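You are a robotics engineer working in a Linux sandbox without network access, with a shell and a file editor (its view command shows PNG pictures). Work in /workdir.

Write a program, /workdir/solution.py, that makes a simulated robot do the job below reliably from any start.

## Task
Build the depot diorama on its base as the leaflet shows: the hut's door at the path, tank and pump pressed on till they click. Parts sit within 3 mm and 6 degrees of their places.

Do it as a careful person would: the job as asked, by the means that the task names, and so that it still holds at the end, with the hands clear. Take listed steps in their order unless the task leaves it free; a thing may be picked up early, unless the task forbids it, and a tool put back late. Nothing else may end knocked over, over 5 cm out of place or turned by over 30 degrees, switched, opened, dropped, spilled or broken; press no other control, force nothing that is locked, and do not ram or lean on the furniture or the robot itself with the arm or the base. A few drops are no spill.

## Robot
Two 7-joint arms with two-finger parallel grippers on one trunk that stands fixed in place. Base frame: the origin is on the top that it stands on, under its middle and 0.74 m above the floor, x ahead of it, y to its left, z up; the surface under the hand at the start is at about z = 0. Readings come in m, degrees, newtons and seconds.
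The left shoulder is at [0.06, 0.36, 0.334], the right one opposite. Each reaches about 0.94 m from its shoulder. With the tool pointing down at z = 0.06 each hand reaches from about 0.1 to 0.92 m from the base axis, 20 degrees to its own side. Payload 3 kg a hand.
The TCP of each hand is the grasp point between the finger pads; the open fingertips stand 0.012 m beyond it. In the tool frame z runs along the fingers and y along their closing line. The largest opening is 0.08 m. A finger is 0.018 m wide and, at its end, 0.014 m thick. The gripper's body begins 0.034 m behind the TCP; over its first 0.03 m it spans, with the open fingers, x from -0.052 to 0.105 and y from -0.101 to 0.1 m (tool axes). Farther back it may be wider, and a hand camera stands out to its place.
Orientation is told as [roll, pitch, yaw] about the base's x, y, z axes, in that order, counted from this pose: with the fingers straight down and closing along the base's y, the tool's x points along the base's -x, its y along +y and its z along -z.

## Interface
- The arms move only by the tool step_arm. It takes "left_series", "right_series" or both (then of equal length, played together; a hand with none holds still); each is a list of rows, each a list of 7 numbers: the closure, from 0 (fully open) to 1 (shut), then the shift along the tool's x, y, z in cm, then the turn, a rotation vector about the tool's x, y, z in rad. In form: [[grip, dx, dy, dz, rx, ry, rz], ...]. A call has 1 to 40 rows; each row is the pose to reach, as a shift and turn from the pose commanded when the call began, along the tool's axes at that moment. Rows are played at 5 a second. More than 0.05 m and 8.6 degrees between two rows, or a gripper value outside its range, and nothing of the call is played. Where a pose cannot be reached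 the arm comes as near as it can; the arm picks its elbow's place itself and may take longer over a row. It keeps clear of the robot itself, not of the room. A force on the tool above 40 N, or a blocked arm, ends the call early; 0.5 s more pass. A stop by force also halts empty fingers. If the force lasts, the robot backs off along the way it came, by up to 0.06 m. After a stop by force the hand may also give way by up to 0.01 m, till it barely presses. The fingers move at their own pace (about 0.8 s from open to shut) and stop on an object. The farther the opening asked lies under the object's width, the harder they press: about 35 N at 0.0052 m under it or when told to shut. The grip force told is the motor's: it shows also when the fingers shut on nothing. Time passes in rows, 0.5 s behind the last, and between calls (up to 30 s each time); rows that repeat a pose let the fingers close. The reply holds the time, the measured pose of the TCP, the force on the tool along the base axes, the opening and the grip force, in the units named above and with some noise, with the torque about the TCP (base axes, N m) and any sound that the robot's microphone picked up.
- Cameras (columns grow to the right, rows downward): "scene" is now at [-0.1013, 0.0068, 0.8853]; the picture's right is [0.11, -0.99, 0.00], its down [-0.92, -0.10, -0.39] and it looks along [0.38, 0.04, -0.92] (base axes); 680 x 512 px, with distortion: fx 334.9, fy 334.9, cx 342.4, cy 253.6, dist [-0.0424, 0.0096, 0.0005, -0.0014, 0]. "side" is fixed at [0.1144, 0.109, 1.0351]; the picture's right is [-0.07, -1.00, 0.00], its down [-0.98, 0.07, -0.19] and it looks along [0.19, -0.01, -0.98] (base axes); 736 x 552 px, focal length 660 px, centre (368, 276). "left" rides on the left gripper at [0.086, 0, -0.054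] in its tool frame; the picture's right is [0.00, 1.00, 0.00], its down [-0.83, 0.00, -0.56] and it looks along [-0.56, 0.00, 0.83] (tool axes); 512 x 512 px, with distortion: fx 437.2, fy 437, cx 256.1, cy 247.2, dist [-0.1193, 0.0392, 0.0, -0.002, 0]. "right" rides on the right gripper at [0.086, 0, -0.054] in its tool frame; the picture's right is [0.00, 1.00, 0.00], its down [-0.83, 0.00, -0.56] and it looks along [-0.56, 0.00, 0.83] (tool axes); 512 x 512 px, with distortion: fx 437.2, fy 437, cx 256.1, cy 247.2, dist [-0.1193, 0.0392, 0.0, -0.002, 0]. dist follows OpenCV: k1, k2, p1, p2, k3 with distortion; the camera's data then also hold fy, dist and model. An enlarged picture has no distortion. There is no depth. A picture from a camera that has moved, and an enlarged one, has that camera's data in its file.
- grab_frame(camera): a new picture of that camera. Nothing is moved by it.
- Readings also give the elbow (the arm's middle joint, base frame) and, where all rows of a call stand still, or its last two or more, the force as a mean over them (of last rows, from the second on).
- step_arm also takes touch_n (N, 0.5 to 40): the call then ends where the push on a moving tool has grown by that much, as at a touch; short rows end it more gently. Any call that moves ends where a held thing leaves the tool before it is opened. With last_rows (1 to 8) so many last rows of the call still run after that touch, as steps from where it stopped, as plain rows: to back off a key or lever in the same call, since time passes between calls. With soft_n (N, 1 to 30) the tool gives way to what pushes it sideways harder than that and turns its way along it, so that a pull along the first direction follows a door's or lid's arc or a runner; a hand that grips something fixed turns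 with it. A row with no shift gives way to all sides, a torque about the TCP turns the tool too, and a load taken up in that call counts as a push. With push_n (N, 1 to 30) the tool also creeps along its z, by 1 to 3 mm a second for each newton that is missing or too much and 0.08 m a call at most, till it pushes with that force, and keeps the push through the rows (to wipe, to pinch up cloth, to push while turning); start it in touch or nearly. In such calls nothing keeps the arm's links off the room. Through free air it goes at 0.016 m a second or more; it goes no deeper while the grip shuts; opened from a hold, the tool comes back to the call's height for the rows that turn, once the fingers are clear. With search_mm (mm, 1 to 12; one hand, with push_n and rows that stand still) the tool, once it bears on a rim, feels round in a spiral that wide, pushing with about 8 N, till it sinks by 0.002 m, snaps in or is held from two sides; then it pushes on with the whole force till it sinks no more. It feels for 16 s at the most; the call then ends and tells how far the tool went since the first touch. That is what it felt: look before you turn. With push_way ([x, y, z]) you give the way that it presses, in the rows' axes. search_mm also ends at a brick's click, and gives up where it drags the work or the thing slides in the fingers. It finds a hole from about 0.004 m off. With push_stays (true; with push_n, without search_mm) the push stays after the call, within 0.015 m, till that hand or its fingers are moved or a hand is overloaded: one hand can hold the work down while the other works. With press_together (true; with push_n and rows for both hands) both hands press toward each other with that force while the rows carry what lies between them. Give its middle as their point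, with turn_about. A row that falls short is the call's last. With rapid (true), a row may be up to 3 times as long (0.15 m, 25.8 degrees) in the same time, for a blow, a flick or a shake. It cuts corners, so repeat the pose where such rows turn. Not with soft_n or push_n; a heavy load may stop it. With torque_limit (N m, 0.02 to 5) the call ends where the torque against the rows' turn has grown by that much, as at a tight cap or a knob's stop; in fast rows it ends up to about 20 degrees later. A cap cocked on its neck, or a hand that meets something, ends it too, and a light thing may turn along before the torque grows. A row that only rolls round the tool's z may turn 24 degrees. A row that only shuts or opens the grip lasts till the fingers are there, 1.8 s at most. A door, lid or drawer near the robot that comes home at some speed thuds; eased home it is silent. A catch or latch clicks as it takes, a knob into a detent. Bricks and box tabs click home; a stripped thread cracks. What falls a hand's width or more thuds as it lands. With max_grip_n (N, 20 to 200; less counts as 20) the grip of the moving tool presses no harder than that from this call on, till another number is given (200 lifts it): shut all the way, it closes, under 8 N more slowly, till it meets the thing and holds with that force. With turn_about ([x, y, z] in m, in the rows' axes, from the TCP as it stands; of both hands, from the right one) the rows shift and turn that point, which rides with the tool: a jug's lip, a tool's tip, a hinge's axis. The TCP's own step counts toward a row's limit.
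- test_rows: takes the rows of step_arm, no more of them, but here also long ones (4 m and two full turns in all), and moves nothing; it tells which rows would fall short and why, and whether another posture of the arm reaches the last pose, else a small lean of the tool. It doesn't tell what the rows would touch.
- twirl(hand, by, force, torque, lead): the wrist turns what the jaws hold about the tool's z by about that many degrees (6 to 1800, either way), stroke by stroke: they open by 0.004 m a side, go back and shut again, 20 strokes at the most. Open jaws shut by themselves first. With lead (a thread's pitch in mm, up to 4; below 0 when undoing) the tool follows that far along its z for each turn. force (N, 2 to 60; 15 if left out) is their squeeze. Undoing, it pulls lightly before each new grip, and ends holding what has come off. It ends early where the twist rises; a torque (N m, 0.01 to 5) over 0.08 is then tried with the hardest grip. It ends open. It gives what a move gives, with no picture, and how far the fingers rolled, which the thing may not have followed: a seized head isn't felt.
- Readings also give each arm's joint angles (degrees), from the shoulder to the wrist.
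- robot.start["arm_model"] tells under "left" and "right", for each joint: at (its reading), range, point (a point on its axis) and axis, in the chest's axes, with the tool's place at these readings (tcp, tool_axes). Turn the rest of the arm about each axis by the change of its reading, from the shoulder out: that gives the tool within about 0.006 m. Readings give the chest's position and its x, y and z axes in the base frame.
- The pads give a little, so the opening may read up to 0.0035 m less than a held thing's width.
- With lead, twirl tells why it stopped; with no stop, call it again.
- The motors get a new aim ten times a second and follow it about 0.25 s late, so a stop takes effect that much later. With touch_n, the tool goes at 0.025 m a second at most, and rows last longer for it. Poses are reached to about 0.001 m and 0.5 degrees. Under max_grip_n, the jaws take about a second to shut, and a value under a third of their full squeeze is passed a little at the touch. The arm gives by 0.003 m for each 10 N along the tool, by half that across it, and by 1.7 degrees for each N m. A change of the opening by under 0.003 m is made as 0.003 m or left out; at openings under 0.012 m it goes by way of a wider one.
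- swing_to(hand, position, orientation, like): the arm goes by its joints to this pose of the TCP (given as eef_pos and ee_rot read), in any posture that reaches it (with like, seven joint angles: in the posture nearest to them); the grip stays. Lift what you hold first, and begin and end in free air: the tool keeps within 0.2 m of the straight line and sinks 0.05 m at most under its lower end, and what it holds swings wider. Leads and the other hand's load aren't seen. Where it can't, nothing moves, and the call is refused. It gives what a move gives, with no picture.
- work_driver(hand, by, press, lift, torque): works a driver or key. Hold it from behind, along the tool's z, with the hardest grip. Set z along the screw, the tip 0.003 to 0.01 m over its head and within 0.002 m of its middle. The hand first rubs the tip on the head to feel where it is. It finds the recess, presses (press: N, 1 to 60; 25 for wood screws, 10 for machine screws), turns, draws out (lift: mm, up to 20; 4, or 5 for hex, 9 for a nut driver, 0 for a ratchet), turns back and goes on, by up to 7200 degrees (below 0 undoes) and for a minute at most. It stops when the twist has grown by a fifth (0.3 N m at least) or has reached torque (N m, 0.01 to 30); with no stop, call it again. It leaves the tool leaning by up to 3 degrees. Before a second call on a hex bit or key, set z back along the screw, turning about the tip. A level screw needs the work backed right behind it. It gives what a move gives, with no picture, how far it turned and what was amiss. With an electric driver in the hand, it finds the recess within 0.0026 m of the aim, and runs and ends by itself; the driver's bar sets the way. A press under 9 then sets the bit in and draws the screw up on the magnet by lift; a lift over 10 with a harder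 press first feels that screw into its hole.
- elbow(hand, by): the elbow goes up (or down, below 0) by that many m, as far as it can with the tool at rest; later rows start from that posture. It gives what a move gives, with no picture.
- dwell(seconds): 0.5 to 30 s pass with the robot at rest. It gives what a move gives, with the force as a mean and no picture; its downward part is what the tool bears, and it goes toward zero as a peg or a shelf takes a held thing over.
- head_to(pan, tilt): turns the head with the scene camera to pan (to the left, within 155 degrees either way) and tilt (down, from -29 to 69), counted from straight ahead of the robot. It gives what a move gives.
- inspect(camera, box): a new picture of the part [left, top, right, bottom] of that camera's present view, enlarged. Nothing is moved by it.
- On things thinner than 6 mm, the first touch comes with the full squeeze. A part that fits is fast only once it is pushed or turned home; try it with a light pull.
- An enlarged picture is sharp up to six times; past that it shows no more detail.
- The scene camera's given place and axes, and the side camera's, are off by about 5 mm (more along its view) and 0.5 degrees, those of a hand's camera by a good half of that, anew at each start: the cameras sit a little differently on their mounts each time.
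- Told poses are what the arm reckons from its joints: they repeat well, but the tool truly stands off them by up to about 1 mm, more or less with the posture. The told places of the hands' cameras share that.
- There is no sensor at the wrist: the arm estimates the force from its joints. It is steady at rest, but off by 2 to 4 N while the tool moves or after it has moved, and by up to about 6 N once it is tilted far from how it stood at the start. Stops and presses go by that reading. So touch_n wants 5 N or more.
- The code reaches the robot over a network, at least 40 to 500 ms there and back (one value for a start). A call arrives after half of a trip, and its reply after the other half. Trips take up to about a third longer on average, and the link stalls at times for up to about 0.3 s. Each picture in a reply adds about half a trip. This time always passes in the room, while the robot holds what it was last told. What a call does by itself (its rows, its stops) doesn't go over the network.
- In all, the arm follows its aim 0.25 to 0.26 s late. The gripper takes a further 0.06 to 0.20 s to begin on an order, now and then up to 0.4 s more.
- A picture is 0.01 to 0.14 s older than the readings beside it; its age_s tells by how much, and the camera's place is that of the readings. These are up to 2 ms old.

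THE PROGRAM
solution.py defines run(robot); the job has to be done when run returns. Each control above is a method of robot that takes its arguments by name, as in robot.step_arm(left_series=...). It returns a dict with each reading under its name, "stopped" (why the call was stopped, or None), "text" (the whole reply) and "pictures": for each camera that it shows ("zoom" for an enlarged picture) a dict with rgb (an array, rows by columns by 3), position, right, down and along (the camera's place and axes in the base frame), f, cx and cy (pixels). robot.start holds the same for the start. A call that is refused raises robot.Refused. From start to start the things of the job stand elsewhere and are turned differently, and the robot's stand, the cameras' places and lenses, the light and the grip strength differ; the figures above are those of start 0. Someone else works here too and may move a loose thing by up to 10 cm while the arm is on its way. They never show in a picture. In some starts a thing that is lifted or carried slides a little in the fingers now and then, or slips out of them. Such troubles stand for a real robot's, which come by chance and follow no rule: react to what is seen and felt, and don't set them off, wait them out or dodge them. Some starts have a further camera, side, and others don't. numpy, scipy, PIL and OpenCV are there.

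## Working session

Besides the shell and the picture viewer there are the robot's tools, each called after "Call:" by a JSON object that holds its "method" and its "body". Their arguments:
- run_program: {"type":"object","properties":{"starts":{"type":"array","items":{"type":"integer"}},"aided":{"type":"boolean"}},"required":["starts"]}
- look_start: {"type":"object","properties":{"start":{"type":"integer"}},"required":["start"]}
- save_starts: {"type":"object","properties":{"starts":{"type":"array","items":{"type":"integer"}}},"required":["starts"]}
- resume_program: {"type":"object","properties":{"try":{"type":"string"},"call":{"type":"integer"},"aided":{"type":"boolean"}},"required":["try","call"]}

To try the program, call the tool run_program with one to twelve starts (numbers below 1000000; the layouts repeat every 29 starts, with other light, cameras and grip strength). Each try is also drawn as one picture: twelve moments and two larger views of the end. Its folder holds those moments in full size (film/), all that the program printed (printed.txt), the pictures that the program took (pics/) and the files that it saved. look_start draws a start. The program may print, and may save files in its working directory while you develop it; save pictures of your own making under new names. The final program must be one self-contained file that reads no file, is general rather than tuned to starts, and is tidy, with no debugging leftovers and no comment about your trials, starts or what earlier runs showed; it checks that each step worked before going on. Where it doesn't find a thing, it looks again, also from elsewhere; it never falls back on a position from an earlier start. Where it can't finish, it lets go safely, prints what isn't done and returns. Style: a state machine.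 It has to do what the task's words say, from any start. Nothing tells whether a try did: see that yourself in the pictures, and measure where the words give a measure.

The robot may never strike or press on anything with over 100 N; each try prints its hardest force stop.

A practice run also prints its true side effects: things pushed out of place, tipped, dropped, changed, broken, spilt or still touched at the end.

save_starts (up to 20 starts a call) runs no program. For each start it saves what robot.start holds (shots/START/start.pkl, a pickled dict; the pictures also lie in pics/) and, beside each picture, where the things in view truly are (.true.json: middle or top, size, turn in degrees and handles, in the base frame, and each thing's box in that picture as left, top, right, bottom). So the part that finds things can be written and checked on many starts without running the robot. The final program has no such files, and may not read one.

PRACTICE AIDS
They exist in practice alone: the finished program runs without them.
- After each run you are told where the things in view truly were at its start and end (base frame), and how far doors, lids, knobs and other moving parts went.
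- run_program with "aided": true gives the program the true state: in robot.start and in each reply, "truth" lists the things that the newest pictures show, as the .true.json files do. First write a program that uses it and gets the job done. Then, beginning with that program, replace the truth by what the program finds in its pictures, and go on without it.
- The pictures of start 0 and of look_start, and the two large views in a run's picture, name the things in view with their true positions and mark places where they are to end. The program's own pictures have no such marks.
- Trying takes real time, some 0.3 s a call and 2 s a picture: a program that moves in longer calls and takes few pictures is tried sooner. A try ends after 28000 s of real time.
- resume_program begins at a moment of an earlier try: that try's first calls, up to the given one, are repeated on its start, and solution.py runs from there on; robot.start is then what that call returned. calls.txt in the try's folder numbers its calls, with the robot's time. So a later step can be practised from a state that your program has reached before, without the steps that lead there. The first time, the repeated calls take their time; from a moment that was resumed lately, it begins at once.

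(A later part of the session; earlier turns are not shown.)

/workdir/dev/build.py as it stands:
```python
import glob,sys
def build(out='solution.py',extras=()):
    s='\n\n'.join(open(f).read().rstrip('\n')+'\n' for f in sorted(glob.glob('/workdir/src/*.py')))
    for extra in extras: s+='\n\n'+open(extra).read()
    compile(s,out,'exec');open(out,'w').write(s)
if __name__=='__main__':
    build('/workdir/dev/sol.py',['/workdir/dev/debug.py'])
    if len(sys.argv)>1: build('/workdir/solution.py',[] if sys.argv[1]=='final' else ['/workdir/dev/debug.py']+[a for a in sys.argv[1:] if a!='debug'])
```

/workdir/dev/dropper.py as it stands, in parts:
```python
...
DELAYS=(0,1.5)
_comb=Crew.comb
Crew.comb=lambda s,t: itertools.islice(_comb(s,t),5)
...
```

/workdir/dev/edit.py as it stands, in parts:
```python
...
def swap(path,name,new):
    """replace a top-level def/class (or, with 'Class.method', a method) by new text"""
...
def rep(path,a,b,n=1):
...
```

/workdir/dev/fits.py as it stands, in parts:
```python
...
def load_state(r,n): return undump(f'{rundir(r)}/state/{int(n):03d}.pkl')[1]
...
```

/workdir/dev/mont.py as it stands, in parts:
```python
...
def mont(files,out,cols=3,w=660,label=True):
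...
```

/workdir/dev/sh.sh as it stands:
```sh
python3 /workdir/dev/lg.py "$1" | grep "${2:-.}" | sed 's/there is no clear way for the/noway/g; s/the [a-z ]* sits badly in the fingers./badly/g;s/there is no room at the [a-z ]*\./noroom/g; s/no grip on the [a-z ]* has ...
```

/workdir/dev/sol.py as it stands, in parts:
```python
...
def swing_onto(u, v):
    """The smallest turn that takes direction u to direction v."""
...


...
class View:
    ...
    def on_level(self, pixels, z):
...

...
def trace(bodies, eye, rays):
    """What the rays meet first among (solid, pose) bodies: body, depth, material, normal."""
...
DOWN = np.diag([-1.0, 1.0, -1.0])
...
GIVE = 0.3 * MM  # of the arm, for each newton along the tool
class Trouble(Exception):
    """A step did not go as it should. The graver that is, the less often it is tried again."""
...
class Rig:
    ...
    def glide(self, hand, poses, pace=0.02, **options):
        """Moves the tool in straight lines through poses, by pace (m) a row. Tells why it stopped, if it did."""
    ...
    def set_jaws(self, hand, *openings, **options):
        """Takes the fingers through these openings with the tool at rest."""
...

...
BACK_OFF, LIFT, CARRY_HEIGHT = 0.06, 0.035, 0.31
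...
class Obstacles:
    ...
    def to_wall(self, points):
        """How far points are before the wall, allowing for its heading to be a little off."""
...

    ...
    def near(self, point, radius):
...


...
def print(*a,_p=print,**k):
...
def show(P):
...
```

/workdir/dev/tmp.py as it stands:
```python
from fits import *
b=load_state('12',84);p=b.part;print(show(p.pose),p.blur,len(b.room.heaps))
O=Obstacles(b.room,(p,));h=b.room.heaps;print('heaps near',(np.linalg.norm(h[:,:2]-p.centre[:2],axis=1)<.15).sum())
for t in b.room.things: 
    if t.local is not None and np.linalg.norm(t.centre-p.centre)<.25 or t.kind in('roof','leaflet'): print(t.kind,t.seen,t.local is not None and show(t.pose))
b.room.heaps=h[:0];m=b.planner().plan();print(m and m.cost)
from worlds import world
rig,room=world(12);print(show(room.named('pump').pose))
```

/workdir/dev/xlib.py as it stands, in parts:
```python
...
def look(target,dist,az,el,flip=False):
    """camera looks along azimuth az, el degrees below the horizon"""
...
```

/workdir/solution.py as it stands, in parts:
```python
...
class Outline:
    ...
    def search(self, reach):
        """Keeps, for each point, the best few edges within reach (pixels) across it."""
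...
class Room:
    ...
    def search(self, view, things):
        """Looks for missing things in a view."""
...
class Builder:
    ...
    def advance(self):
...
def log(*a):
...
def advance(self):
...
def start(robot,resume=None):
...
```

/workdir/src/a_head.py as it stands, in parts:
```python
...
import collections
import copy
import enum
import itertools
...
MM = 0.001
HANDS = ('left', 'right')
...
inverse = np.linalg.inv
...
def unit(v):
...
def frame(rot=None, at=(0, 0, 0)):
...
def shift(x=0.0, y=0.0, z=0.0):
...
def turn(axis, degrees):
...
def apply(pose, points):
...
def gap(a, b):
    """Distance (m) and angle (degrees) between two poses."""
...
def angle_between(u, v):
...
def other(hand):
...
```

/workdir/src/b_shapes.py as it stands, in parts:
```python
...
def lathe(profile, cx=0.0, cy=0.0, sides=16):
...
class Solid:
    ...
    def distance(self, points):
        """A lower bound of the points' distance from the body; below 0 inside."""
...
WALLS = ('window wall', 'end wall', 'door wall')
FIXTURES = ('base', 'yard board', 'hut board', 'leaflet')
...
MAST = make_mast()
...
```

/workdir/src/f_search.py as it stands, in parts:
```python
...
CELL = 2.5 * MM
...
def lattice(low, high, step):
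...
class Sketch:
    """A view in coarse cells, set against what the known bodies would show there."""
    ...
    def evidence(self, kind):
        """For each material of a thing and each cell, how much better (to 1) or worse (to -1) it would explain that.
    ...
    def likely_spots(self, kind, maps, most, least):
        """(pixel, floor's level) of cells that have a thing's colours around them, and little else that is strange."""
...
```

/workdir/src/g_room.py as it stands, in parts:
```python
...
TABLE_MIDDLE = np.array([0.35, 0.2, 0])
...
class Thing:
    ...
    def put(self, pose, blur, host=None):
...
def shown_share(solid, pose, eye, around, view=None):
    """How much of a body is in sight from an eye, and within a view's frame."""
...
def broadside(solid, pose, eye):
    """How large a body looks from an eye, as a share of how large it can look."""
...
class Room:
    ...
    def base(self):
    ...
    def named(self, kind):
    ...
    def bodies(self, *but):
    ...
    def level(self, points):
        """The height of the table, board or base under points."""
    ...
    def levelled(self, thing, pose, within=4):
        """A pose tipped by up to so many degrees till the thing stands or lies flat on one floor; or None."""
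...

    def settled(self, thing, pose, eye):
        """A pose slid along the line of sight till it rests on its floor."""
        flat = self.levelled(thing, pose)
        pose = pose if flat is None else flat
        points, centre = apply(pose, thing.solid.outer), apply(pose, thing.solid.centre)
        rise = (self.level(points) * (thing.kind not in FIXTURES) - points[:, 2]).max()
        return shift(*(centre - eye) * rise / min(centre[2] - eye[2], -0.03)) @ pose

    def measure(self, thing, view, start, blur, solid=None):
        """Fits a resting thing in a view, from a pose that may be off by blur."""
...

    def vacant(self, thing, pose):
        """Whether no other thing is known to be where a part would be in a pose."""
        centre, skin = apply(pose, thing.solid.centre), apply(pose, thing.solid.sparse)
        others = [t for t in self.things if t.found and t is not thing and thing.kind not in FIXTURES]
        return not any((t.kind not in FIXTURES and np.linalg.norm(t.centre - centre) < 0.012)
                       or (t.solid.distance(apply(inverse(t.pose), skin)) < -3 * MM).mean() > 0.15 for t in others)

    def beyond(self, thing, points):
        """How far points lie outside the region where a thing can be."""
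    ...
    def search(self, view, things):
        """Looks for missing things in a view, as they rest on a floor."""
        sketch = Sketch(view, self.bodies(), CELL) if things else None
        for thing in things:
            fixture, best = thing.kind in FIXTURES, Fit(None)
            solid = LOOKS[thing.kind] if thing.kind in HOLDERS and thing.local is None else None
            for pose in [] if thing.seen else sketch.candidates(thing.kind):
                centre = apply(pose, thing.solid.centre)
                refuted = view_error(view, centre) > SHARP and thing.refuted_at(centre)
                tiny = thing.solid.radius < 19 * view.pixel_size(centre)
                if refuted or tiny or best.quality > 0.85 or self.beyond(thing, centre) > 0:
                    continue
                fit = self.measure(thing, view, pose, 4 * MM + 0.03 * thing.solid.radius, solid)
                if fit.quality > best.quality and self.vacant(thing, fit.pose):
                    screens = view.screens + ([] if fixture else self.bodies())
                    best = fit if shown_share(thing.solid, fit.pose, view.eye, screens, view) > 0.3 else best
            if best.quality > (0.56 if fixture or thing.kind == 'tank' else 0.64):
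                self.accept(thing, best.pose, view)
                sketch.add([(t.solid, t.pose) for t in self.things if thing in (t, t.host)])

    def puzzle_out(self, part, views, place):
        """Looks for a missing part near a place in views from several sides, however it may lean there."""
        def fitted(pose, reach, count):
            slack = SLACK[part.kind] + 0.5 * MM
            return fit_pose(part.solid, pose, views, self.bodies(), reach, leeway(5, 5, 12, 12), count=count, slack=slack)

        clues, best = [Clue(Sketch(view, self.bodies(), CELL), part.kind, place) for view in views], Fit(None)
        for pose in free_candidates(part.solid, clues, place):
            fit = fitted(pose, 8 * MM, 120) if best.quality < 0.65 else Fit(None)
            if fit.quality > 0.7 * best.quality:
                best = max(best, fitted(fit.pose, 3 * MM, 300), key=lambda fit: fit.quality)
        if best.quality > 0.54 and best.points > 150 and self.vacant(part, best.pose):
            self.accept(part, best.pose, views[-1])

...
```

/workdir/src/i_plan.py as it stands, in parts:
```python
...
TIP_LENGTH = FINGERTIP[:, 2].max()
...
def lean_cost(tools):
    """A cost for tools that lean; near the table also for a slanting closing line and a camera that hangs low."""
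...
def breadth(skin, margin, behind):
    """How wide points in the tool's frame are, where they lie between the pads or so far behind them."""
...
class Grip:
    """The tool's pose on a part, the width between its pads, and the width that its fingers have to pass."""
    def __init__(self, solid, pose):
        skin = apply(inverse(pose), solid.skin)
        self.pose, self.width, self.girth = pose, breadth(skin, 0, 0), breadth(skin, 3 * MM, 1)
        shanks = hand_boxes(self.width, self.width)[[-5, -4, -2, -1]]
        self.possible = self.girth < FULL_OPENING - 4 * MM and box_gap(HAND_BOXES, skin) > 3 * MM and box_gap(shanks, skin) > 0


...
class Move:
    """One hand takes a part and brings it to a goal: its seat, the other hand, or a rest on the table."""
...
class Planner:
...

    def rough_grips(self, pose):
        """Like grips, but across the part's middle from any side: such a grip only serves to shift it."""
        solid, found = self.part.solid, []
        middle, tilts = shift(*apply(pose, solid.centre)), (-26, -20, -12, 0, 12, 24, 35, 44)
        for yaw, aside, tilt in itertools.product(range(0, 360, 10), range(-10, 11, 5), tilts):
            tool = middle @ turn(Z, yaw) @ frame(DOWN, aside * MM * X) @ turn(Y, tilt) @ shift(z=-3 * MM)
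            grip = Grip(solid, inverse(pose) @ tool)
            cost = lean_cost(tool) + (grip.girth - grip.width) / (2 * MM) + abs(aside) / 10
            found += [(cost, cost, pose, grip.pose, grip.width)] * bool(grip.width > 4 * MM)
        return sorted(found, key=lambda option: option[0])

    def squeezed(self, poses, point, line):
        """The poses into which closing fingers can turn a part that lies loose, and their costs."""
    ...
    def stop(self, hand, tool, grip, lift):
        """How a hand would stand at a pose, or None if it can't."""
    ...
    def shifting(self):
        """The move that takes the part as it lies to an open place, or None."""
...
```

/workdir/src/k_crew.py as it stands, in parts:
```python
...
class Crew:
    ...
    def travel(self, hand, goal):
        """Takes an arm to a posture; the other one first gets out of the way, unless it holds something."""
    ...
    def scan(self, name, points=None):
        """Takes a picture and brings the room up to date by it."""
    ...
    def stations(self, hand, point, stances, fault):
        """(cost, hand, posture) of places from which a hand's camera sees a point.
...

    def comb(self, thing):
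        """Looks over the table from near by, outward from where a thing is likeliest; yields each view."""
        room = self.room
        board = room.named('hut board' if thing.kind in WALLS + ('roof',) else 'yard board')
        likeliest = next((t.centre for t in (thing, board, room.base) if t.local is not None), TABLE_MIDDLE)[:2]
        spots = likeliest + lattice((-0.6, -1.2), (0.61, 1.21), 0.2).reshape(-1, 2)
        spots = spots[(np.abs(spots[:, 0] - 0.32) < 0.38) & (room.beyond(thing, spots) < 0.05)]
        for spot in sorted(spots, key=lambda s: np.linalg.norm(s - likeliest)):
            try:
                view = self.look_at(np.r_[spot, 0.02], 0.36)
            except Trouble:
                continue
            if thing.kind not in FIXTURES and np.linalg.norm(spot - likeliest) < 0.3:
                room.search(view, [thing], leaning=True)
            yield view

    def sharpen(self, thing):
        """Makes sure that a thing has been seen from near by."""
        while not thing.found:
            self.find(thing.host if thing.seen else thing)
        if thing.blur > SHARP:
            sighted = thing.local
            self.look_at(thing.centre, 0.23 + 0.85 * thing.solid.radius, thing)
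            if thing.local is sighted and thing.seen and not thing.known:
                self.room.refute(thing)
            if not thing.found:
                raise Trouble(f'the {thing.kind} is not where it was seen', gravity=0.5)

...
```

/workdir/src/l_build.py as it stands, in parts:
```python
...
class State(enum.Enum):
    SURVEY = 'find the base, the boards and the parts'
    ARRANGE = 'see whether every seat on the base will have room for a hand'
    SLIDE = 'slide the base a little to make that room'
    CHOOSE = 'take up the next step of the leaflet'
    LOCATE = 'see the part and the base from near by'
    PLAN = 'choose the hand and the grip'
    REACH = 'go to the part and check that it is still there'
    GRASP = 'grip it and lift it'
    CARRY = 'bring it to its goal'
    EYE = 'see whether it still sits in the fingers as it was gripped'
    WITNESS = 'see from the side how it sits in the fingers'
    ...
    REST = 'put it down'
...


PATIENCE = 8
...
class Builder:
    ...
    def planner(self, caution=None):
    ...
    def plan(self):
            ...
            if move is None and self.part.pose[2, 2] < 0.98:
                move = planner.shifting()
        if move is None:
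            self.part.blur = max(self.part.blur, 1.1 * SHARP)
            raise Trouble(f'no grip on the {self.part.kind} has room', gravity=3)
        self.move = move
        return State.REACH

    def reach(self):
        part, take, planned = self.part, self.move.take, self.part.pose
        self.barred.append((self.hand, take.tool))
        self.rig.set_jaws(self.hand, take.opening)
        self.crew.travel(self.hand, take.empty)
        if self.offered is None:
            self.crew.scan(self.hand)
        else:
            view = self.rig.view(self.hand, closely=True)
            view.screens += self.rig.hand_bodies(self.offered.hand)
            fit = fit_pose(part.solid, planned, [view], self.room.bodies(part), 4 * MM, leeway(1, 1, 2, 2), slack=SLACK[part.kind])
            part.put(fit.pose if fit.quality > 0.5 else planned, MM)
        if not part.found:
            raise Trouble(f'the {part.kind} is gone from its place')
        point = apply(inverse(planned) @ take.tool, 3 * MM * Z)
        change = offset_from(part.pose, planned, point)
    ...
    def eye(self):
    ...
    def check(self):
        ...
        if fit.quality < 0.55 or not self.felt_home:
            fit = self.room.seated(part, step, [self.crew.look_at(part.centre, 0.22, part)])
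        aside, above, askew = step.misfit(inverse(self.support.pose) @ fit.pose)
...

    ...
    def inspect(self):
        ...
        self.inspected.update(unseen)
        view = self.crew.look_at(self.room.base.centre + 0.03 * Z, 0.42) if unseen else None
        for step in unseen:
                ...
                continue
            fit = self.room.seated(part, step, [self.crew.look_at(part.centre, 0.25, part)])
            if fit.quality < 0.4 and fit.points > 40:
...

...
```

```bash
cd /workdir; cat > dev/tmp0.py <<'E'
from edit import *
F='/workdir/src/f_search.py';G='/workdir/src/g_room.py';K='/workdir/src/k_crew.py';P='/workdir/src/i_plan.py';L='/workdir/src/l_build.py'
swap(K,'Crew.look_at','''    def look(self, point, distance, fault=lambda eye: 0):
        """Brings the handiest camera near a point and scans what it shows; fault tells the cost of an eye's place."""
        stances = [(distance + farther, tilt, 12 * farther + abs(tilt - 10) / 60)
                   for farther in (0, 0.08, 0.2) for tilt in (-15, 0, 17, 34)]
        choices = [choice for hand in HANDS if not self.loads[other(hand)]
                   for choice in self.stations(hand, point, stances, fault)]
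        if not choices:
            raise Trouble('no camera gets near')
        _, hand, posture = cheapest(choices, 1)[0]
        self.travel(hand, posture)
        return self.scan(hand)

    def look_at(self, thing, distance):
        """Looks from where a thing shows well."""
        def fault(eye):
            return 9 - 6 * (shown_share(*body, eye, around) + min(broadside(*body, eye), 0.5))

        body, around = (thing.solid, thing.pose), self.room.bodies(thing) + [(MAST, np.eye(4))]
        return self.look(thing.centre, distance, fault)

    def look_round(self, part, place):
        """Looks for a part at a place from three sides, for it may lean on something there."""
        def fault(eye):
            hidden = trace(around, eye, unit(points - eye))[1] < np.linalg.norm(points - eye, axis=1)
            return 8 * hidden.mean() + sum(max(50 - angle_between(eye - place, v.eye - place), 0) / 8 for v in views)

        views, points, around = [], place + lathe([(0.015, 0), (0.015, 0.015)], sides=8), self.room.bodies()
        while len(views) < 3 and not part.seen:
            views.append(self.look(place, 0.22 + part.solid.radius, fault))
        if not part.seen:
            self.room.puzzle_out(part, views, place)
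''')
swap(K,'Crew.comb','''    def comb(self, thing):
        """Looks over the table from near by, outward from where a thing is likeliest; yields each spot when done."""
        room, studied = self.room, []
        board = room.named('hut board' if thing.kind in WALLS + ('roof',) else 'yard board')
        likeliest = next((t.centre for t in (thing, board, room.base) if t.local is not None), TABLE_MIDDLE)[:2]
        spots = likeliest + lattice((-0.6, -1.2), (0.61, 1.21), 0.2).reshape(-1, 2)
        spots = spots[(np.abs(spots[:, 0] - 0.32) < 0.38) & (room.beyond(thing, spots) < 0.05)]
        fallen = thing.kind not in FIXTURES and thing.haunt is not None
        for spot in sorted(spots, key=lambda s: np.linalg.norm(s - likeliest)):
            with contextlib.suppress(Trouble):
                view = self.look(np.r_[spot, 0.02], 0.36)
                for place in room.traces(thing, view) if fallen else ():
                    fresh = all(np.linalg.norm(place - earlier) > 0.04 for earlier in studied)
                    if fresh and not thing.seen and np.linalg.norm(place[:2] - likeliest) < 0.3:
                        studied.append(place)
                        self.look_round(thing, place)
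            yield spot
''')
rep(K,"self.look_at(thing.centre, 0.23 + 0.85 * thing.solid.radius, thing)","self.look_at(thing, 0.23 + 0.85 * thing.solid.radius)")
rep(L,"self.crew.look_at(part.centre, 0.22, part)","self.crew.look_at(part, 0.22)")
rep(L,"self.crew.look_at(part.centre, 0.25, part)","self.crew.look_at(part, 0.25)")
rep(L,"self.crew.look_at(self.room.base.centre + 0.03 * Z, 0.42)","self.crew.look(self.room.base.centre + 0.03 * Z, 0.42)")
rep('/workdir/src/a_head.py',"import copy\n","import contextlib\nimport copy\n")
rep(G,"    def puzzle_out(self,",'''    def traces(self, part, view):
        """Places where a view shows a missing part's colours."""
        sketch = Sketch(view, self.bodies(), CELL)
        spots = sketch.likely_spots(part.kind, sketch.evidence(part.kind), 2, 0.35)
        return [view.on_level(pixel, level + 0.012) for pixel, level in spots]

    def puzzle_out(self,''')
swap(G,'Room.settled','''    def settled(self, thing, pose, eye):
        """A pose slid along the line of sight till it rests on its floor, unless it is known to lie on something else."""
        flat = self.levelled(thing, pose)
        pose = pose if flat is None else flat
        points, centre = apply(pose, thing.solid.outer), apply(pose, thing.solid.centre)
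        rise = (self.level(points) * (thing.kind not in FIXTURES) - points[:, 2]).max()
        aloft = thing.known and thing.kind not in FIXTURES and rise < -6 * MM
        return pose if aloft else shift(*(centre - eye) * rise / min(centre[2] - eye[2], -0.03)) @ pose
''')
# planner
swap(P,'Planner.pressing','''    def stroking(self, purpose, strokes, leans):
        """The cheapest move that sets shut fingertips on a point and takes them along a way; or None.

        strokes lists (cost, point, way), and leans lists (cost, degrees).
        """
        tries = [(cost + more, shift(*point) @ turn(Z, yaw) @ turn(Y, lean) @ frame(DOWN, TIP_LENGTH * Z), way)
                 for cost, point, way in strokes for more, lean in leans for yaw in range(0, 360, 30)]
        best, bound, shut = None, np.inf, Grip(self.part.solid, shift(x=1))
        for (cost, tool, way), hand in itertools.product(cheapest(tries, 6000), HANDS):
            if cost + 0.5 > bound:
                break
            stops = (self.stop(hand, shift(*way * share) @ tool, shut, LIFT) for share in (0, 0.5, 1))
            stops = list(itertools.takewhile(bool, stops))
            if len(stops) == 3 and cost + max(stop.cost for stop in stops) < bound:
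                bound = cost + max(stop.cost for stop in stops)
                best = Move(purpose, hand, shut, stops[0], stops[-1], shift(*way) @ self.part.pose, bound)
        return best

    def pressing(self):
        """The move that sets shut fingertips on top of the part, or None."""
        top = apply(self.part.pose, self.part.solid.high[2] * Z)
        return self.stroking('press', [(0, top, np.zeros(3))], [(lean / 5, lean) for lean in (0, 15, 30)])

    def crowding(self, place):
        """How much the things round a place hem a hand in."""
        points = self.obstacles.near(place, 0.25)
        points = points[points[:, 2] > self.room.level(place) + 0.012] - place
        free = np.linalg.norm(points[:, :2], axis=1) - 0.6 * np.minimum(points[:, 2], 0.12)
        sectors = (np.arctan2(points[:, 1], points[:, 0]) * 4 / np.pi).round() % 8
        gaps = [free[sectors == k].min(initial=1) for k in range(8)] + [self.obstacles.to_wall(place) - 0.07] * 3
        return sum((max(0.11 - room, 0) / 0.05) ** 2 for room in gaps)

    def dragging(self):
        """The move by which the fingertips drag the part, as it lies, to where it has more room; or None."""
        skin, centre = apply(self.part.pose, self.part.solid.skin), self.part.centre
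        sparse, ways = apply(self.part.pose, self.part.solid.sparse), []
        for heading in lathe([(1, 0)], sides=24):
            for length in np.arange(0.008, 0.07, 0.008):
                there = sparse + heading * length
                if np.any(there[:, 2] < self.room.level(there) - 4 * MM) or self.room.overlap(self.part, there, 0) > 0.03:
                    break
                ways += [(self.crowding(centre + heading * length) + 5 * length, heading * length)] * bool(length > 0.02)
        tops = [p for p, near in zip(sparse, cKDTree(skin[:, :2]).query_ball_point(sparse[:, :2], 5 * MM))
                if p[2] > skin[near, 2].max() - 2.5 * MM]
        tops = np.array(tops)[np.unique(np.round(np.array(tops) / 0.02), axis=0, return_index=True)[1]]
        strokes = [(cost + 30 * np.linalg.norm((top - centre - unit(way) * 0.01)[:2]), top, way)
                   for cost, way in cheapest(ways, 30) for top in tops]
        return self.stroking('drag', strokes, [(abs(lean) / 20, lean) for lean in (0, 20, -20, 35, 50)])
''')
rep(G,'''        centre, skin = apply(pose, thing.solid.centre), apply(pose, thing.solid.sparse)
        others = [t for t in self.things if t.found and t is not thing and thing.kind not in FIXTURES]
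        return not any((t.kind not in FIXTURES and np.linalg.norm(t.centre - centre) < 0.012)
                       or (t.solid.distance(apply(inverse(t.pose), skin)) < -3 * MM).mean() > 0.15 for t in others)
''','''        centre = apply(pose, thing.solid.centre)
        taken = any(t.found and t is not thing and np.linalg.norm(t.centre - centre) < 0.012 for t in self.parts)
        return thing.kind in FIXTURES or not (taken or self.overlap(thing, apply(pose, thing.solid.sparse), 3 * MM) > 0.15)
''')
rep(G,"    def vacant(self, thing, pose):",'''    def overlap(self, thing, points, depth):
        """The share of a thing's points that lie so deep in another thing."""
        return max((solid.distance(apply(inverse(pose), points)) < -depth).mean() for solid, pose in self.bodies(thing))

    def vacant(self, thing, pose):''')
rep(L,"    GRASP = 'grip it and lift it'\n","    GRASP = 'grip it and lift it'\n    NUDGE = 'drag it out of a tight place with the fingertips'\n")
rep(L,"                move = planner.shifting()\n","                move = planner.shifting() or planner.dragging()\n")
rep(L,"        self.move = move\n        return State.REACH\n",'''        self.move = move
        return State.NUDGE if move.purpose == 'drag' else State.REACH

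    def nudge(self):
        rig, hand, take, part = self.rig, self.hand, self.move.take, self.part
        self.barred.append((hand, take.tool))
        rig.set_jaws(hand, 0)
        self.crew.travel(hand, take.empty)
        rig.glide(hand, [take.tool @ shift(z=-BACK_OFF), shift(z=0.012) @ take.tool], pace=0.005, touch_n=7)
        rig.glide(hand, [shift(z=-8 * MM) @ take.tool], pace=0.0015, touch_n=5)
        if gap(self.tool, take.tool)[0] < 0.01:
            rig.glide(hand, [self.move.leave.tool @ inverse(take.tool) @ self.tool], pace=0.004, touch_n=12)
        part.put(shift(*(self.tool - take.tool)[:2, 3]) @ part.pose, 8 * MM)
        rig.glide(hand, [shift(z=5 * MM) @ self.tool, shift(z=5 * MM) @ self.tool @ shift(z=-BACK_OFF)], pace=0.008)
        self.crew.scan(hand)
        self.troubles += 1
        return State.LOCATE if self.troubles < PATIENCE else State.CHOOSE
''')
E
python3 dev/tmp0.py; python3 dev/build.py; cat > dev/t_drag.py <<'E'
from fits import *
for a in sys.argv[1:]:
    s,n=a.split(':');b=load_state(s,n);t0=time.time();p=b.planner();m=p.dragging()
    print(a,b.state.name,b.part.kind,b.troubles,show(b.part.pose),round(p.crowding(b.part.centre),1),f'{time.time()-t0:.0f}s')
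    if m: print('   ',m.hand,round(m.cost,1),'from',(apply(m.take.tool,TIP_LENGTH*Z)-b.part.centre)*1000,'way',(m.leave.tool-m.take.tool)[:3,3]*1000,'lean',round(angle_between(m.take.tool[:3,2],-Z)),round(p.crowding(apply(m.goal,b.part.solid.centre)),1))
E
grep -n "^TABLE " src/b_shapes.py; cd dev; python3 t_drag.py 15:94 10:302 9:292
```

```text
319:TABLE = Solid([('table', block((-100, 800), (-1500, 1500), (-30, 0)))])
15:94 PLAN door wall 1 [358.2  346.8   10.42] rpy[90.67 -0.08 18.82] 11.3 1s
10:302 PLAN fence 1 [246.5   78.96  27.09] rpy[ 90.07   0.08 -85.79] 49.3 2s
    left 17.9 from [-19.38 -36.52   2.33] way [-24.1  -41.75   0.  ] lean 20 14.2
9:292 PLAN tree 1 [ 693.83 -232.36   39.59] rpy[177.82  72.21 113.04] 28.6 1s
    right 13.1 from [-12.48  30.66  15.42] way [-64.27   0.     0.  ] lean 20 9.7
```

```bash
cd /workdir/dev; cat > top.py <<'E'
"""python3 top.py START:n ... : top view of the obstacles round the part -> /tmp/o.png"""
from fits import *
def top(b,m=None,size=400,span=.5):
    p=b.planner();c=b.part.centre;im=np.full((size,size,3),255,np.uint8)
    px=lambda P:np.c_[size/2-(P[:,1]-c[1])*size/span,size/2-(P[:,0]-c[0])*size/span].astype(int)
    for t in b.room.floors:
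        h=t.solid.high;cv2.polylines(im,[px(apply(t.pose,[[h[0],h[1],0],[h[0],-h[1],0],[-h[0],-h[1],0],[-h[0],h[1],0]]))],True,(0,150,0))
    P=p.obstacles.near(c,.5);P=P[np.argsort(P[:,2])]
    for q,z in zip(px(P),P[:,2]): cv2.circle(im,tuple(map(int,q)),1,(int(min(z/.15,1)*255),0,int(255-min(z/.15,1)*255)),-1)
    for q in px(apply(b.part.pose,b.part.solid.skin)): cv2.circle(im,tuple(map(int,q)),1,(230,170,0),-1)
    if m:
        a,e=px(np.array([apply(s.tool,TIP_LENGTH*Z) for s in (m.take,m.leave)]));cv2.arrowedLine(im,tuple(map(int,a)),tuple(map(int,e)),(0,0,0),2)
    return im
if __name__=='__main__':
    ims=[]
    for a in sys.argv[1:]:
        s,n=a.split(':');b=load_state(s,n);ims.append(top(b,b.planner().dragging()))
    mont(ims,'/tmp/o.png',min(len(ims),3),400)
E
rm -f /tmp/o.png; python3 top.py 15:94 10:302 9:292
```

```text
(no output)
```

View /tmp/o.png

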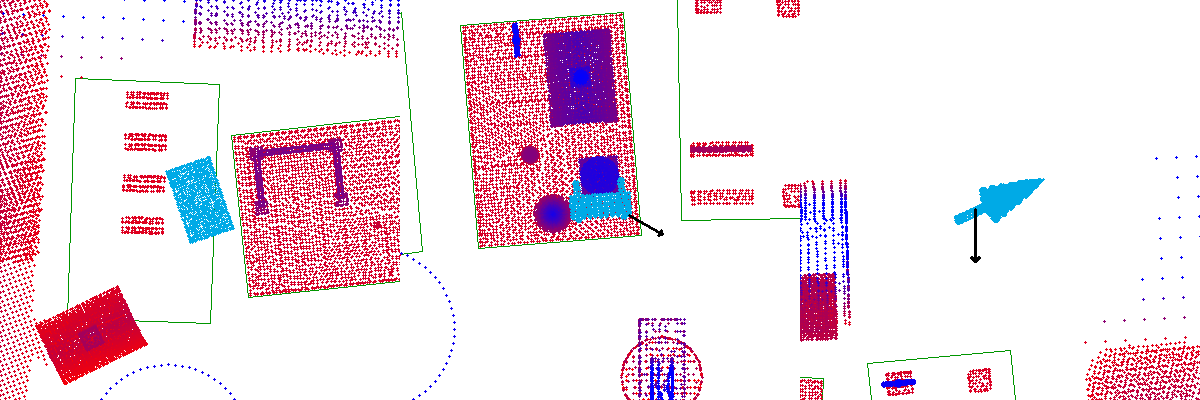

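```bash
cd /workdir; cat > dev/tmp0.py <<'E'
from edit import *
P='/workdir/src/i_plan.py'
swap(P,'Planner.dragging','''    def ways_free(self, skin):
        """Straight ways along which the part, with its skin where it is, can slide without meeting anything."""
        skin = skin + 2 * MM * Z
        least = self.room.overlap(self.part, skin, 0) + 0.002
        for heading in lathe([(1, 0)], sides=24):
            for length in np.arange(0.005, 0.07, 0.005):
                if self.room.overlap(self.part, skin + heading * length, 0) > least:
                    break
                if length > 0.018:
                    yield heading * length

    def dragging(self):
        """The move by which the fingertips drag the part, as it lies, to where it has more room; or None."""
        skin, centre = apply(self.part.pose, self.part.solid.skin), self.part.centre
        around = cKDTree(skin[:, :2]).query_ball_point(skin[:, :2], 5 * MM)
        tops = skin[skin[:, 2] > [skin[near, 2].max() - 2.5 * MM for near in around]]
        tops = tops[np.unique(np.round(tops / 0.02), axis=0, return_index=True)[1]]
        ways = [(self.crowding(centre + way), way) for way in self.ways_free(skin)]
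        strokes = [(cost + 30 * np.linalg.norm((top - centre - unit(way) * 0.01)[:2]), top, way)
                   for cost, way in cheapest(ways, 40) for top in tops]
        return self.stroking('drag', strokes, [(abs(lean) / 20, lean) for lean in (0, 20, -20, 35, 50)])
''')
E
python3 dev/tmp0.py; python3 dev/build.py; cat > dev/resume.py <<'E'
"""python3 dev/resume.py RUN n [steps] : builds solution.py to go on from a logged state; prints the call to resume at"""
import sys,re,glob,subprocess
r,n=sys.argv[1],int(sys.argv[2]);steps=int(sys.argv[3]) if len(sys.argv)>3 else 1
d=glob.glob(f'/workdir/runs/*{r}')[-1]
call=re.search(rf'^\[{n}\] .*call=(\d+)',open(d+'/log.txt').read(),re.M)[1]
open('/workdir/dev/tmp.py','w').write(f'''
def run(robot):
    b=start(robot,'{d}/state/{n:03d}.pkl');left={steps}
    for t in b.room.things:
        if t.haunt is not None and t.haunt.shape==(3,): t.haunt=shift(*t.haunt)
    try:
        while b.state is not None:
            b.state=b.advance();left-=b.state is State.CHOOSE
            if left==0: b.state=State.FINISH;left=-1
    except Exception: log(traceback.format_exc());print(traceback.format_exc()[-600:])
''')
subprocess.run(['python3','/workdir/dev/build.py','debug','dev/tmp.py'],cwd='/workdir');print(d,call)
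E
cd dev; python3 t_drag.py 15:94 10:302 9:292; cd ..; python3 dev/resume.py 021_start15 94
```

```text
15:94 PLAN door wall 1 [358.2  346.8   10.42] rpy[90.67 -0.08 18.82] 11.3 5s
    right 8.3 from [-17.15  15.78   2.83] way [-65.28   0.     0.  ] lean 0 7.3
10:302 PLAN fence 1 [246.5   78.96  27.09] rpy[ 90.07   0.08 -85.79] 49.3 4s
    left 20.7 from [ 25.19 -26.23   3.02] way [-65.28   0.     0.  ] lean 50 13.4
9:292 PLAN tree 1 [ 693.83 -232.36   39.59] rpy[177.82  72.21 113.04] 28.6 7s
    right 11.6 from [-13.55   2.64  23.62] way [-65.28   0.     0.  ] lean 20 9.5
/workdir/runs/021_start15 256
```

Call:
{"method": "resume_program", "body": {"try": "021_start15", "call": 256}}

```text
start 15: the program ran to its end; ended at 644 s after 104 calls; force stops 0; side effects: none; picture: runs/022_start15/film.png
truly, at the start (base frame, m): diorama base middle [0.361, 0.13, 0.034], turned -84.0 degrees; door wall middle [0.388, 0.392, 0.036], turned -93.0 degrees; window wall middle [0.492, 0.387, 0.036], turned -93.0 degrees; end wall middle [0.336, 0.394, 0.036], turned -93.0 degrees; end wall middle [0.44, 0.39, 0.036], turned -93.0 degrees; hut roof middle [0.196, 0.459, 0.029], turned -64.0 degrees; stove pipe middle [0.608, -0.187, 0.006], turned 160.0 degrees; tower trestle middle [0.454, -0.156, 0.056], turned 88.0 degrees; telegraph pole middle [0.482, -0.094, 0.078], turned -93.0 degrees; fir tree middle [0.39, -0.285, 0.063], turned 114.0 degrees; picket fence middle [0.238, -0.097, 0.033], turned -93.0 degrees; picket fence middle [0.298, -0.099, 0.033], turned -93.0 degrees; water tank middle [0.355, -0.18, 0.029], turned -71.0 degrees; fuel pump middle [0.12, -0.096, 0.009], turned 126.0 degrees; diorama leaflet middle [0.635, 0.112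, 0.133], turned -93.0 degrees; nose case middle [0.436, -0.447, 0.024], turned -93.0 degrees
truly, at the end (base frame, m): diorama base middle [0.361, 0.13, 0.034], turned -84.0 degrees; door wall middle [0.363, 0.193, 0.052], turned 96.0 degrees; window wall middle [0.43, 0.2, 0.052], turned 96.0 degrees; end wall middle [0.391, 0.246, 0.052], turned 6.0 degrees; end wall middle [0.402, 0.147, 0.052], turned -174.0 degrees; hut roof middle [0.196, 0.458, 0.029], turned -64.0 degrees; stove pipe middle [0.608, -0.187, 0.006], turned 160.0 degrees; tower trestle middle [0.454, -0.156, 0.056], turned 88.0 degrees; telegraph pole middle [0.482, -0.094, 0.078], turned -93.0 degrees; fir tree middle [0.39, -0.285, 0.063], turned 114.0 degrees; picket fence middle [0.238, -0.097, 0.033], turned -93.0 degrees; picket fence middle [0.298, -0.099, 0.033], turned -93.0 degrees; water tank middle [0.355, -0.18, 0.029], turned -71.0 degrees; fuel pump middle [0.12, -0.096, 0.009], turned 126.0 degrees
Not done: roof, pipe, trestle, tank, pump, tree, pole, fence, fence.
```

```bash
cd /workdir; sh dev/sh.sh 15; grep -A22 "NUDGE" runs/022_start15/log.txt | grep -v "fit#\|swing_to" | cut -c1-150 | head -24; python3 dev/resume.py 021_start10 302
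```

```text
 r8.3/0/0 NUDGE[2] r4.3/0/0 NUDGE[5] r4.3/0/0 NUDGE[8] r4.3/0/0 NUDGE[11] r4.4/0/0 NUDGE[14] r5.0/14/47 OFFER[21] l2.0/49/23 W[27][0. -0. -0.] sf-0.3  [0.5 -0.2 0.3] 
[34] t=640 door wall: ![34]roof, pipe, trestle, tank, pump, tree, pole, fence, fence.
[2] NUDGE door wall call=256 t=417 cpu=6
  257 step_arm  r [396.97 174.86 286.93] F[-1.6  0.2  0.7] o0.0 rows2 T[ 0.1  -0.12  0.15]  
  260 step_arm {'touch_n': 7} r [349.94 336.09  36.19] F[-0.6 -0.8 -0.6] o0.0 rows11 T[ 0.26 -0.01  0.07]  
  261 step_arm {'touch_n': 5} r [350.33 336.79  24.29] F[-1.3 -1.   2.3] o0.0 rows13 T[0.07 0.03 0.23] stopped in row 11 (right hand): touch 
  262 step_arm {'touch_n': 12} r [285.03 335.89  24.39] F[ 0.3 -0.6 -0.9] o0.0 rows17 T[0.01 0.15 0.08]  
  263 step_arm  r [285.23 336.29  89.29] F[-0.8  0.9  0.2] o0.0 rows9 T[-0.02 -0.22  0.22]  
  264 grab_frame {'camera': 'right'}  
--
[5] NUDGE door wall call=264 t=439 cpu=12
  265 step_arm  r [285.33 336.49  89.21] F[-0.7  0.9  0.2] o0.0 rows2 T[-0.03 -0.21  0.22]  
  268 step_arm {'touch_n': 7} r [333.43 331.08  36.01] F[-1.4  0.8  0.4] o0.0 rows11 T[ 0.01 -0.19 -0.03]  
  269 step_arm {'touch_n': 5} r [333.93 330.78  24.7 ] F[-2.3 -0.1  0.4] o0.0 rows15 T[-0.01 -0.24 -0.04] stopped in row 12 (right hand): touch 
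  270 step_arm {'touch_n': 12} r [316.03 340.08  24.4 ] F[ 0.1 -1.1  0.5] o0.0 rows6 T[-0.01  0.06  0.11]  
  271 step_arm  r [315.63 340.28  89.3 ] F[ 1.6  0.9 -2.6] o0.0 rows9 T[-0.26  0.13  0.16]  
  272 grab_frame {'camera': 'right'}  
[6] LOCATE door wall call=272 t=461 cpu=12
[7] PLAN door wall call=272 t=461 cpu=12
    move drag right cost 4.3 lean 0/0 w0.0 open12 grip [1000.    0.    0.] rpy[0. 0. 0.]
[8] NUDGE door wall call=272 t=461 cpu=17
  273 step_arm  r [315.65 340.54  88.77] F[ 1.5  0.9 -2.7] o0.0 rows2 T[-0.26  0.13  0.16]  
  280 step_arm {'touch_n': 7} r [330.85 335.45  37.17] F[-1.   0.1 -0.8] o0.0 rows11 T[ 0.07 -0.08  0.09]  
  281 step_arm {'touch_n': 5} r [331.46 336.35  24.37] F[-0.1  0.2 -0.1] o0.0 rows14 T[-0.07  0.11  0.25] stopped in row 12 (right hand): touch 
  282 step_arm {'touch_n': 12} r [313.26 346.15  24.37] F[-0.6 -0.6 -0.1] o0.0 rows6 T[-0.07 -0.01 -0.01]  
  283 step_arm  r [313.56 345.55  89.67] F[-0.7  2.8 -0.9] o0.0 rows9 T[-0.19  0.12  0.06]  
/workdir/runs/021_start10 849
```

```bash
cd /workdir; cat > dev/tmp0.py <<'E'
from edit import *
P='/workdir/src/i_plan.py';L='/workdir/src/l_build.py'
rep(L,'''            rig.glide(hand, [self.move.leave.tool @ inverse(take.tool) @ self.tool], pace=0.004, touch_n=12)
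''','''            pressed = shift(z=-5 * GIVE) @ self.tool
            rig.glide(hand, [pressed, pressed, self.move.leave.tool @ inverse(take.tool) @ pressed], pace=0.004, touch_n=14)
''')
swap(P,'Planner.rough_grips','''    def rough_grips(self, pose):
        """Like grips, but across the part anywhere and from any side: such a grip only serves to shift it."""
        solid, found = self.part.solid, []
        middle, sides = shift(*apply(pose, solid.centre)), pose[:2, np.linalg.norm(pose[:2, :3], axis=0).argmax()]
        for yaw, aside, tilt in itertools.product(range(0, 360, 15), np.linspace(-0.75, 0.75, 11) * solid.radius,
                                                  (-26, -20, -12, 0, 12, 24, 35, 44)):
            tool = middle @ swing_onto(X, [*sides, 0]) @ turn(Z, yaw) @ frame(DOWN, aside * X) @ turn(Y, tilt) @ shift(z=-3 * MM)
            grip = Grip(solid, inverse(pose) @ tool)
            cost = lean_cost(tool) + (grip.girth - grip.width + grip.lopsided) / (2 * MM) + abs(aside) / 0.02
            found += [(cost, cost, pose, grip.pose, grip.width)] * bool(grip.width > 4 * MM)
        return sorted(found, key=lambda option: option[0])
''')
rep(P,"swing_onto(X, [*sides, 0]) @ turn(Z, yaw)","turn(Z, yaw)")
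rep(P,"        middle, sides = shift(*apply(pose, solid.centre)), pose[:2, np.linalg.norm(pose[:2, :3], axis=0).argmax()]\n","""        x, y = pose[:2, np.linalg.norm(pose[:2, :3], axis=0).argmax()]
        middle = shift(*apply(pose, solid.centre)) @ turn(Z, np.degrees(np.arctan2(y, x)))
""")
swap(P,'breadth','''def sides(skin, margin, behind):
    """How far points in the tool's frame stand out to either finger, between the pads or so far behind them."""
    x, y, z = skin.T
    y = y[(np.abs(x) < 9 * MM + margin) & (np.abs(y) < 0.055) & (z < 12 * MM + margin) & (z > -6 * MM - behind)]
    return np.array([-y.min(initial=0), y.max(initial=0)])
''')
rep(P,"        self.pose, self.width, self.girth = pose, breadth(skin, 0, 0), breadth(skin, 3 * MM, 1)\n","""        self.pose, self.width, self.girth = pose, 2 * sides(skin, 0, 0).max(), 2 * sides(skin, 3 * MM, 1).max()
        self.lopsided = np.ptp(sides(skin, 0, 0))
""")
E
python3 dev/tmp0.py; python3 dev/resume.py 021_start10 302
```

```text
/workdir/runs/021_start10 849
```

Call:
{"method": "resume_program", "body": {"try": "021_start10", "call": 849}}

```text
start 10: the program ran to its end; ended at 1657 s after 106 calls; force stops 0; side effects: none; picture: runs/023_start10/film.png
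truly, at the start (base frame, m): diorama base middle [0.307, 0.139, 0.034], turned -176.0 degrees; door wall middle [0.319, 0.405, 0.036], turned -85.0 degrees; window wall middle [0.422, 0.414, 0.036], turned -85.0 degrees; end wall middle [0.267, 0.401, 0.036], turned -85.0 degrees; end wall middle [0.371, 0.409, 0.036], turned -85.0 degrees; hut roof middle [0.205, 0.374, 0.032], turned 87.0 degrees; stove pipe middle [0.573, -0.156, 0.006], turned -58.0 degrees; tower trestle middle [0.122, -0.178, 0.048], turned -118.0 degrees; telegraph pole middle [0.469, -0.058, 0.078], turned -89.0 degrees; fir tree middle [0.421, -0.251, 0.063], turned -84.0 degrees; picket fence middle [0.225, -0.075, 0.033], turned -89.0 degrees; picket fence middle [0.285, -0.075, 0.033], turned -89.0 degrees; water tank middle [0.397, -0.124, 0.029], turned 162.0 degrees; fuel pump middle [0.152, -0.112, 0.009], turned 9.0 degrees; diorama leaflet middle [0.615, 0.139, 0.133], turned -87.0 degrees; hut parts board middle [0.297, 0.403, 0.011], turned -85.0 degrees
truly, at the end (base frame, m): diorama base middle [0.308, 0.137, 0.034], turned -175.0 degrees; door wall middle [0.37, 0.135, 0.052], turned 5.0 degrees; window wall middle [0.376, 0.067, 0.052], turned -175.0 degrees; end wall middle [0.423, 0.106, 0.052], turned 95.0 degrees; end wall middle [0.323, 0.096, 0.052], turned 95.0 degrees; hut roof middle [0.36, 0.112, 0.104], turned 163.0 degrees; stove pipe middle [0.362, 0.109, 0.134], turned 57.0 degrees; tower trestle middle [0.251, 0.076, 0.058], turned 95.0 degrees; telegraph pole middle [0.42, 0.181, 0.08], turned -175.0 degrees; fir tree middle [0.203, 0.13, 0.073], turned 20.0 degrees; picket fence middle [0.377, -0.109, 0.011], turned -59.0 degrees; picket fence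 middle [0.285, -0.074, 0.033], turned -89.0 degrees; water tank middle [0.251, 0.076, 0.115], turned 88.0 degrees; fuel pump middle [0.277, 0.163, 0.05], turned -153.0 degrees
Could not bring it to its goal: stopped (right hand): the held thing left the tool; the commanded pose is now the measured one.
Could not go to the part and check that it is still there: the fence is gone from its place.
Could not bring it to its goal: stopped (left hand): the held thing left the tool; the commanded pose is now the measured one.
Could not bring it to its goal: stopped (left hand): the held thing left the tool; the commanded pose is now the measured one.
Could not see whether it still sits in the fingers as it was gripped: the fence has slipped out.
Not done: fence, fence.
```

```bash
cd /workdir; sh dev/sh.sh 10; grep -v "fit#\|swing_to.*dq[0-9]* *$\|grab_frame\|inspect" runs/023_start10/log.txt | sed 's/ T\[[^]]*\]//; s/step_arm//; s/stopped in row//' | cut -c1-135 | head -48
```

```text
 r20.1/44/44 W[4][0.4 -0.1 -0.] ![5]stopped (right hand): the held thing left the tool; the comm r4.3/22/22 ![9]the fence is gone from its place. l19.7/50/50 NUDGE[13] l4.7/24/24 ![18]stopped (left hand): the held thing left the tool; the comma l5.2/26/26 ![24]stopped (left hand): the held thing left the tool; the comma ![27]the fence has slipped out. r8.4/0/0 REST[35]
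[36] t=1650 fence: ![36]fence, fence.
[1] PLAN fence call=849 t=1428 cpu=1
    move shift right cost 20.1 lean 44/44 w62.2 open74 grip [19.13 11.65 44.14] rpy[-124.74   30.63  126.31]
[2] REACH fence call=849 t=1428 cpu=6
  850   r [ 204.13 -109.98  287.71] F[2.6 3.8 0.6] o73.8 rows2  
[3] GRASP fence call=854 t=1440 cpu=7
  855   r [185.55  34.42  69.61] F[-1.1 -1.8  4.2] o73.8 rows3  
  856  {'touch_n': 7} r [202.34  56.83  39.51] F[-0.5 -2.3  7.3] o73.8 rows9  
  857   r [202.75  56.33  39.41] F[-0.6 -3.4  8.1] o31.5 rows3  
  858  {'touch_n': 25} r [202.85  56.33  73.41] F[ 0.7 -1.7  0.1] o31.5 rows7  
[4] WITNESS fence call=859 t=1449 cpu=7
    witness [ 0.32 -0.04 -0.01]mm [0.1  0.17 0.02]deg foot [ 0.4 -0.1 -0. ]
[5] CARRY fence call=868 t=1462 cpu=16
  869 swing_to  r [207.14  67.27  96.76] F[1.2 1.1 2.7] o0.0 dq22 stopped (right hand): the held thing left the tool {'stopped (right h
!! Could not bring it to its goal: stopped (right hand): the held thing left the tool; the commanded pose is now the measured one.
    move shift right cost 1.9 lean 44/43 w62.0 open74 grip [20.05 12.11 44.91] rpy[-124.58   30.92  126.91]
[6] RECOVER fence call=869 t=1473 cpu=17
[7] LOCATE fence call=869 t=1473 cpu=17
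[8] PLAN fence call=873 t=1479 cpu=20
    move seat right cost 4.3 lean 22/22 w74.0 open80 grip [-0.    1.15 40.77] rpy[180.   22.5  90. ]
[9] REACH fence call=873 t=1479 cpu=20
  874   r [259.17  68.45 288.12] F[2.4 0.  1.8] o80.0 rows2  
!! Could not go to the part and check that it is still there: the fence is gone from its place.
[10] RECOVER fence call=878 t=1488 cpu=22
[11] LOCATE fence call=878 t=1488 cpu=22
[12] PLAN fence call=881 t=1494 cpu=24
    move drag left cost 19.7 lean 50/50 w0.0 open12 grip [1000.    0.    0.] rpy[0. 0. 0.]
[13] NUDGE fence call=881 t=1494 cpu=31
  882   l [331.53 459.35 547.97] F[-0.6 -1.5 -3.4] o0.0 rows2  
  888  {'touch_n': 7} l [243.29  36.45  51.19] F[ 1.5 -1.8 -1.9] o0.0 rows12  
  889  {'touch_n': 5} l [243.09  35.85  38.79] F[ 0.2 -1.5 -2.1] o0.0 rows14  11 (left hand): touch 
  890  {'touch_n': 14} l [183.59  36.75  38.59] F[ 4.2 -1.1  0.7] o0.0 rows18  
  891   l [182.59  -8.95  81.19] F[ 0.8  0.  -3.9] o0.0 rows9  
[14] LOCATE fence call=892 t=1524 cpu=33
[15] PLAN fence call=892 t=1524 cpu=33
    move shift left cost 4.7 lean 24/24 w50.0 open62 grip [26.17 12.25 24.93] rpy[-89.71   0.13 156.24]
[16] REACH fence call=892 t=1524 cpu=36
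  893   l [182.33  -8.52  80.95] F[ 0.9  0.  -3.9] o62.2 rows2  
[17] GRASP fence call=896 t=1534 cpu=37
  897   l [187.86  42.42  78.04] F[ 0.  -0.2 -0.4] o62.2 rows3  
  898  {'touch_n': 7} l [195.36  57.52  39.54] F[ 0.3 -1.7 -0.4] o62.2 rows9  
  899   l [195.36  57.72  39.24] F[ 0.3 -1.6 -0.4] o48.9 rows3  
  900  {'touch_n': 25} l [194.66  57.82  73.74] F[ 0.9 -0.5 -2.1] o48.9 rows7  
[18] CARRY fence call=901 t=1543 cpu=37
  902 swing_to  l [215.4   14.73 105.6 ] F[-0.4 -1.3 -2. ] o0.0 dq8 stopped (left hand): the held thing left the tool {'stopped (left h
!! Could not bring it to its goal: stopped (left hand): the held thing left the tool; the commanded pose is now the measured one.
    move shift left cost 0.5 lean 24/24 w50.2 open62 grip [26.35 11.86 24.82] rpy[-89.8    0.34 155.82]
[19] RECOVER fence call=902 t=1544 cpu=37
[20] LOCATE fence call=902 t=1544 cpu=37
```

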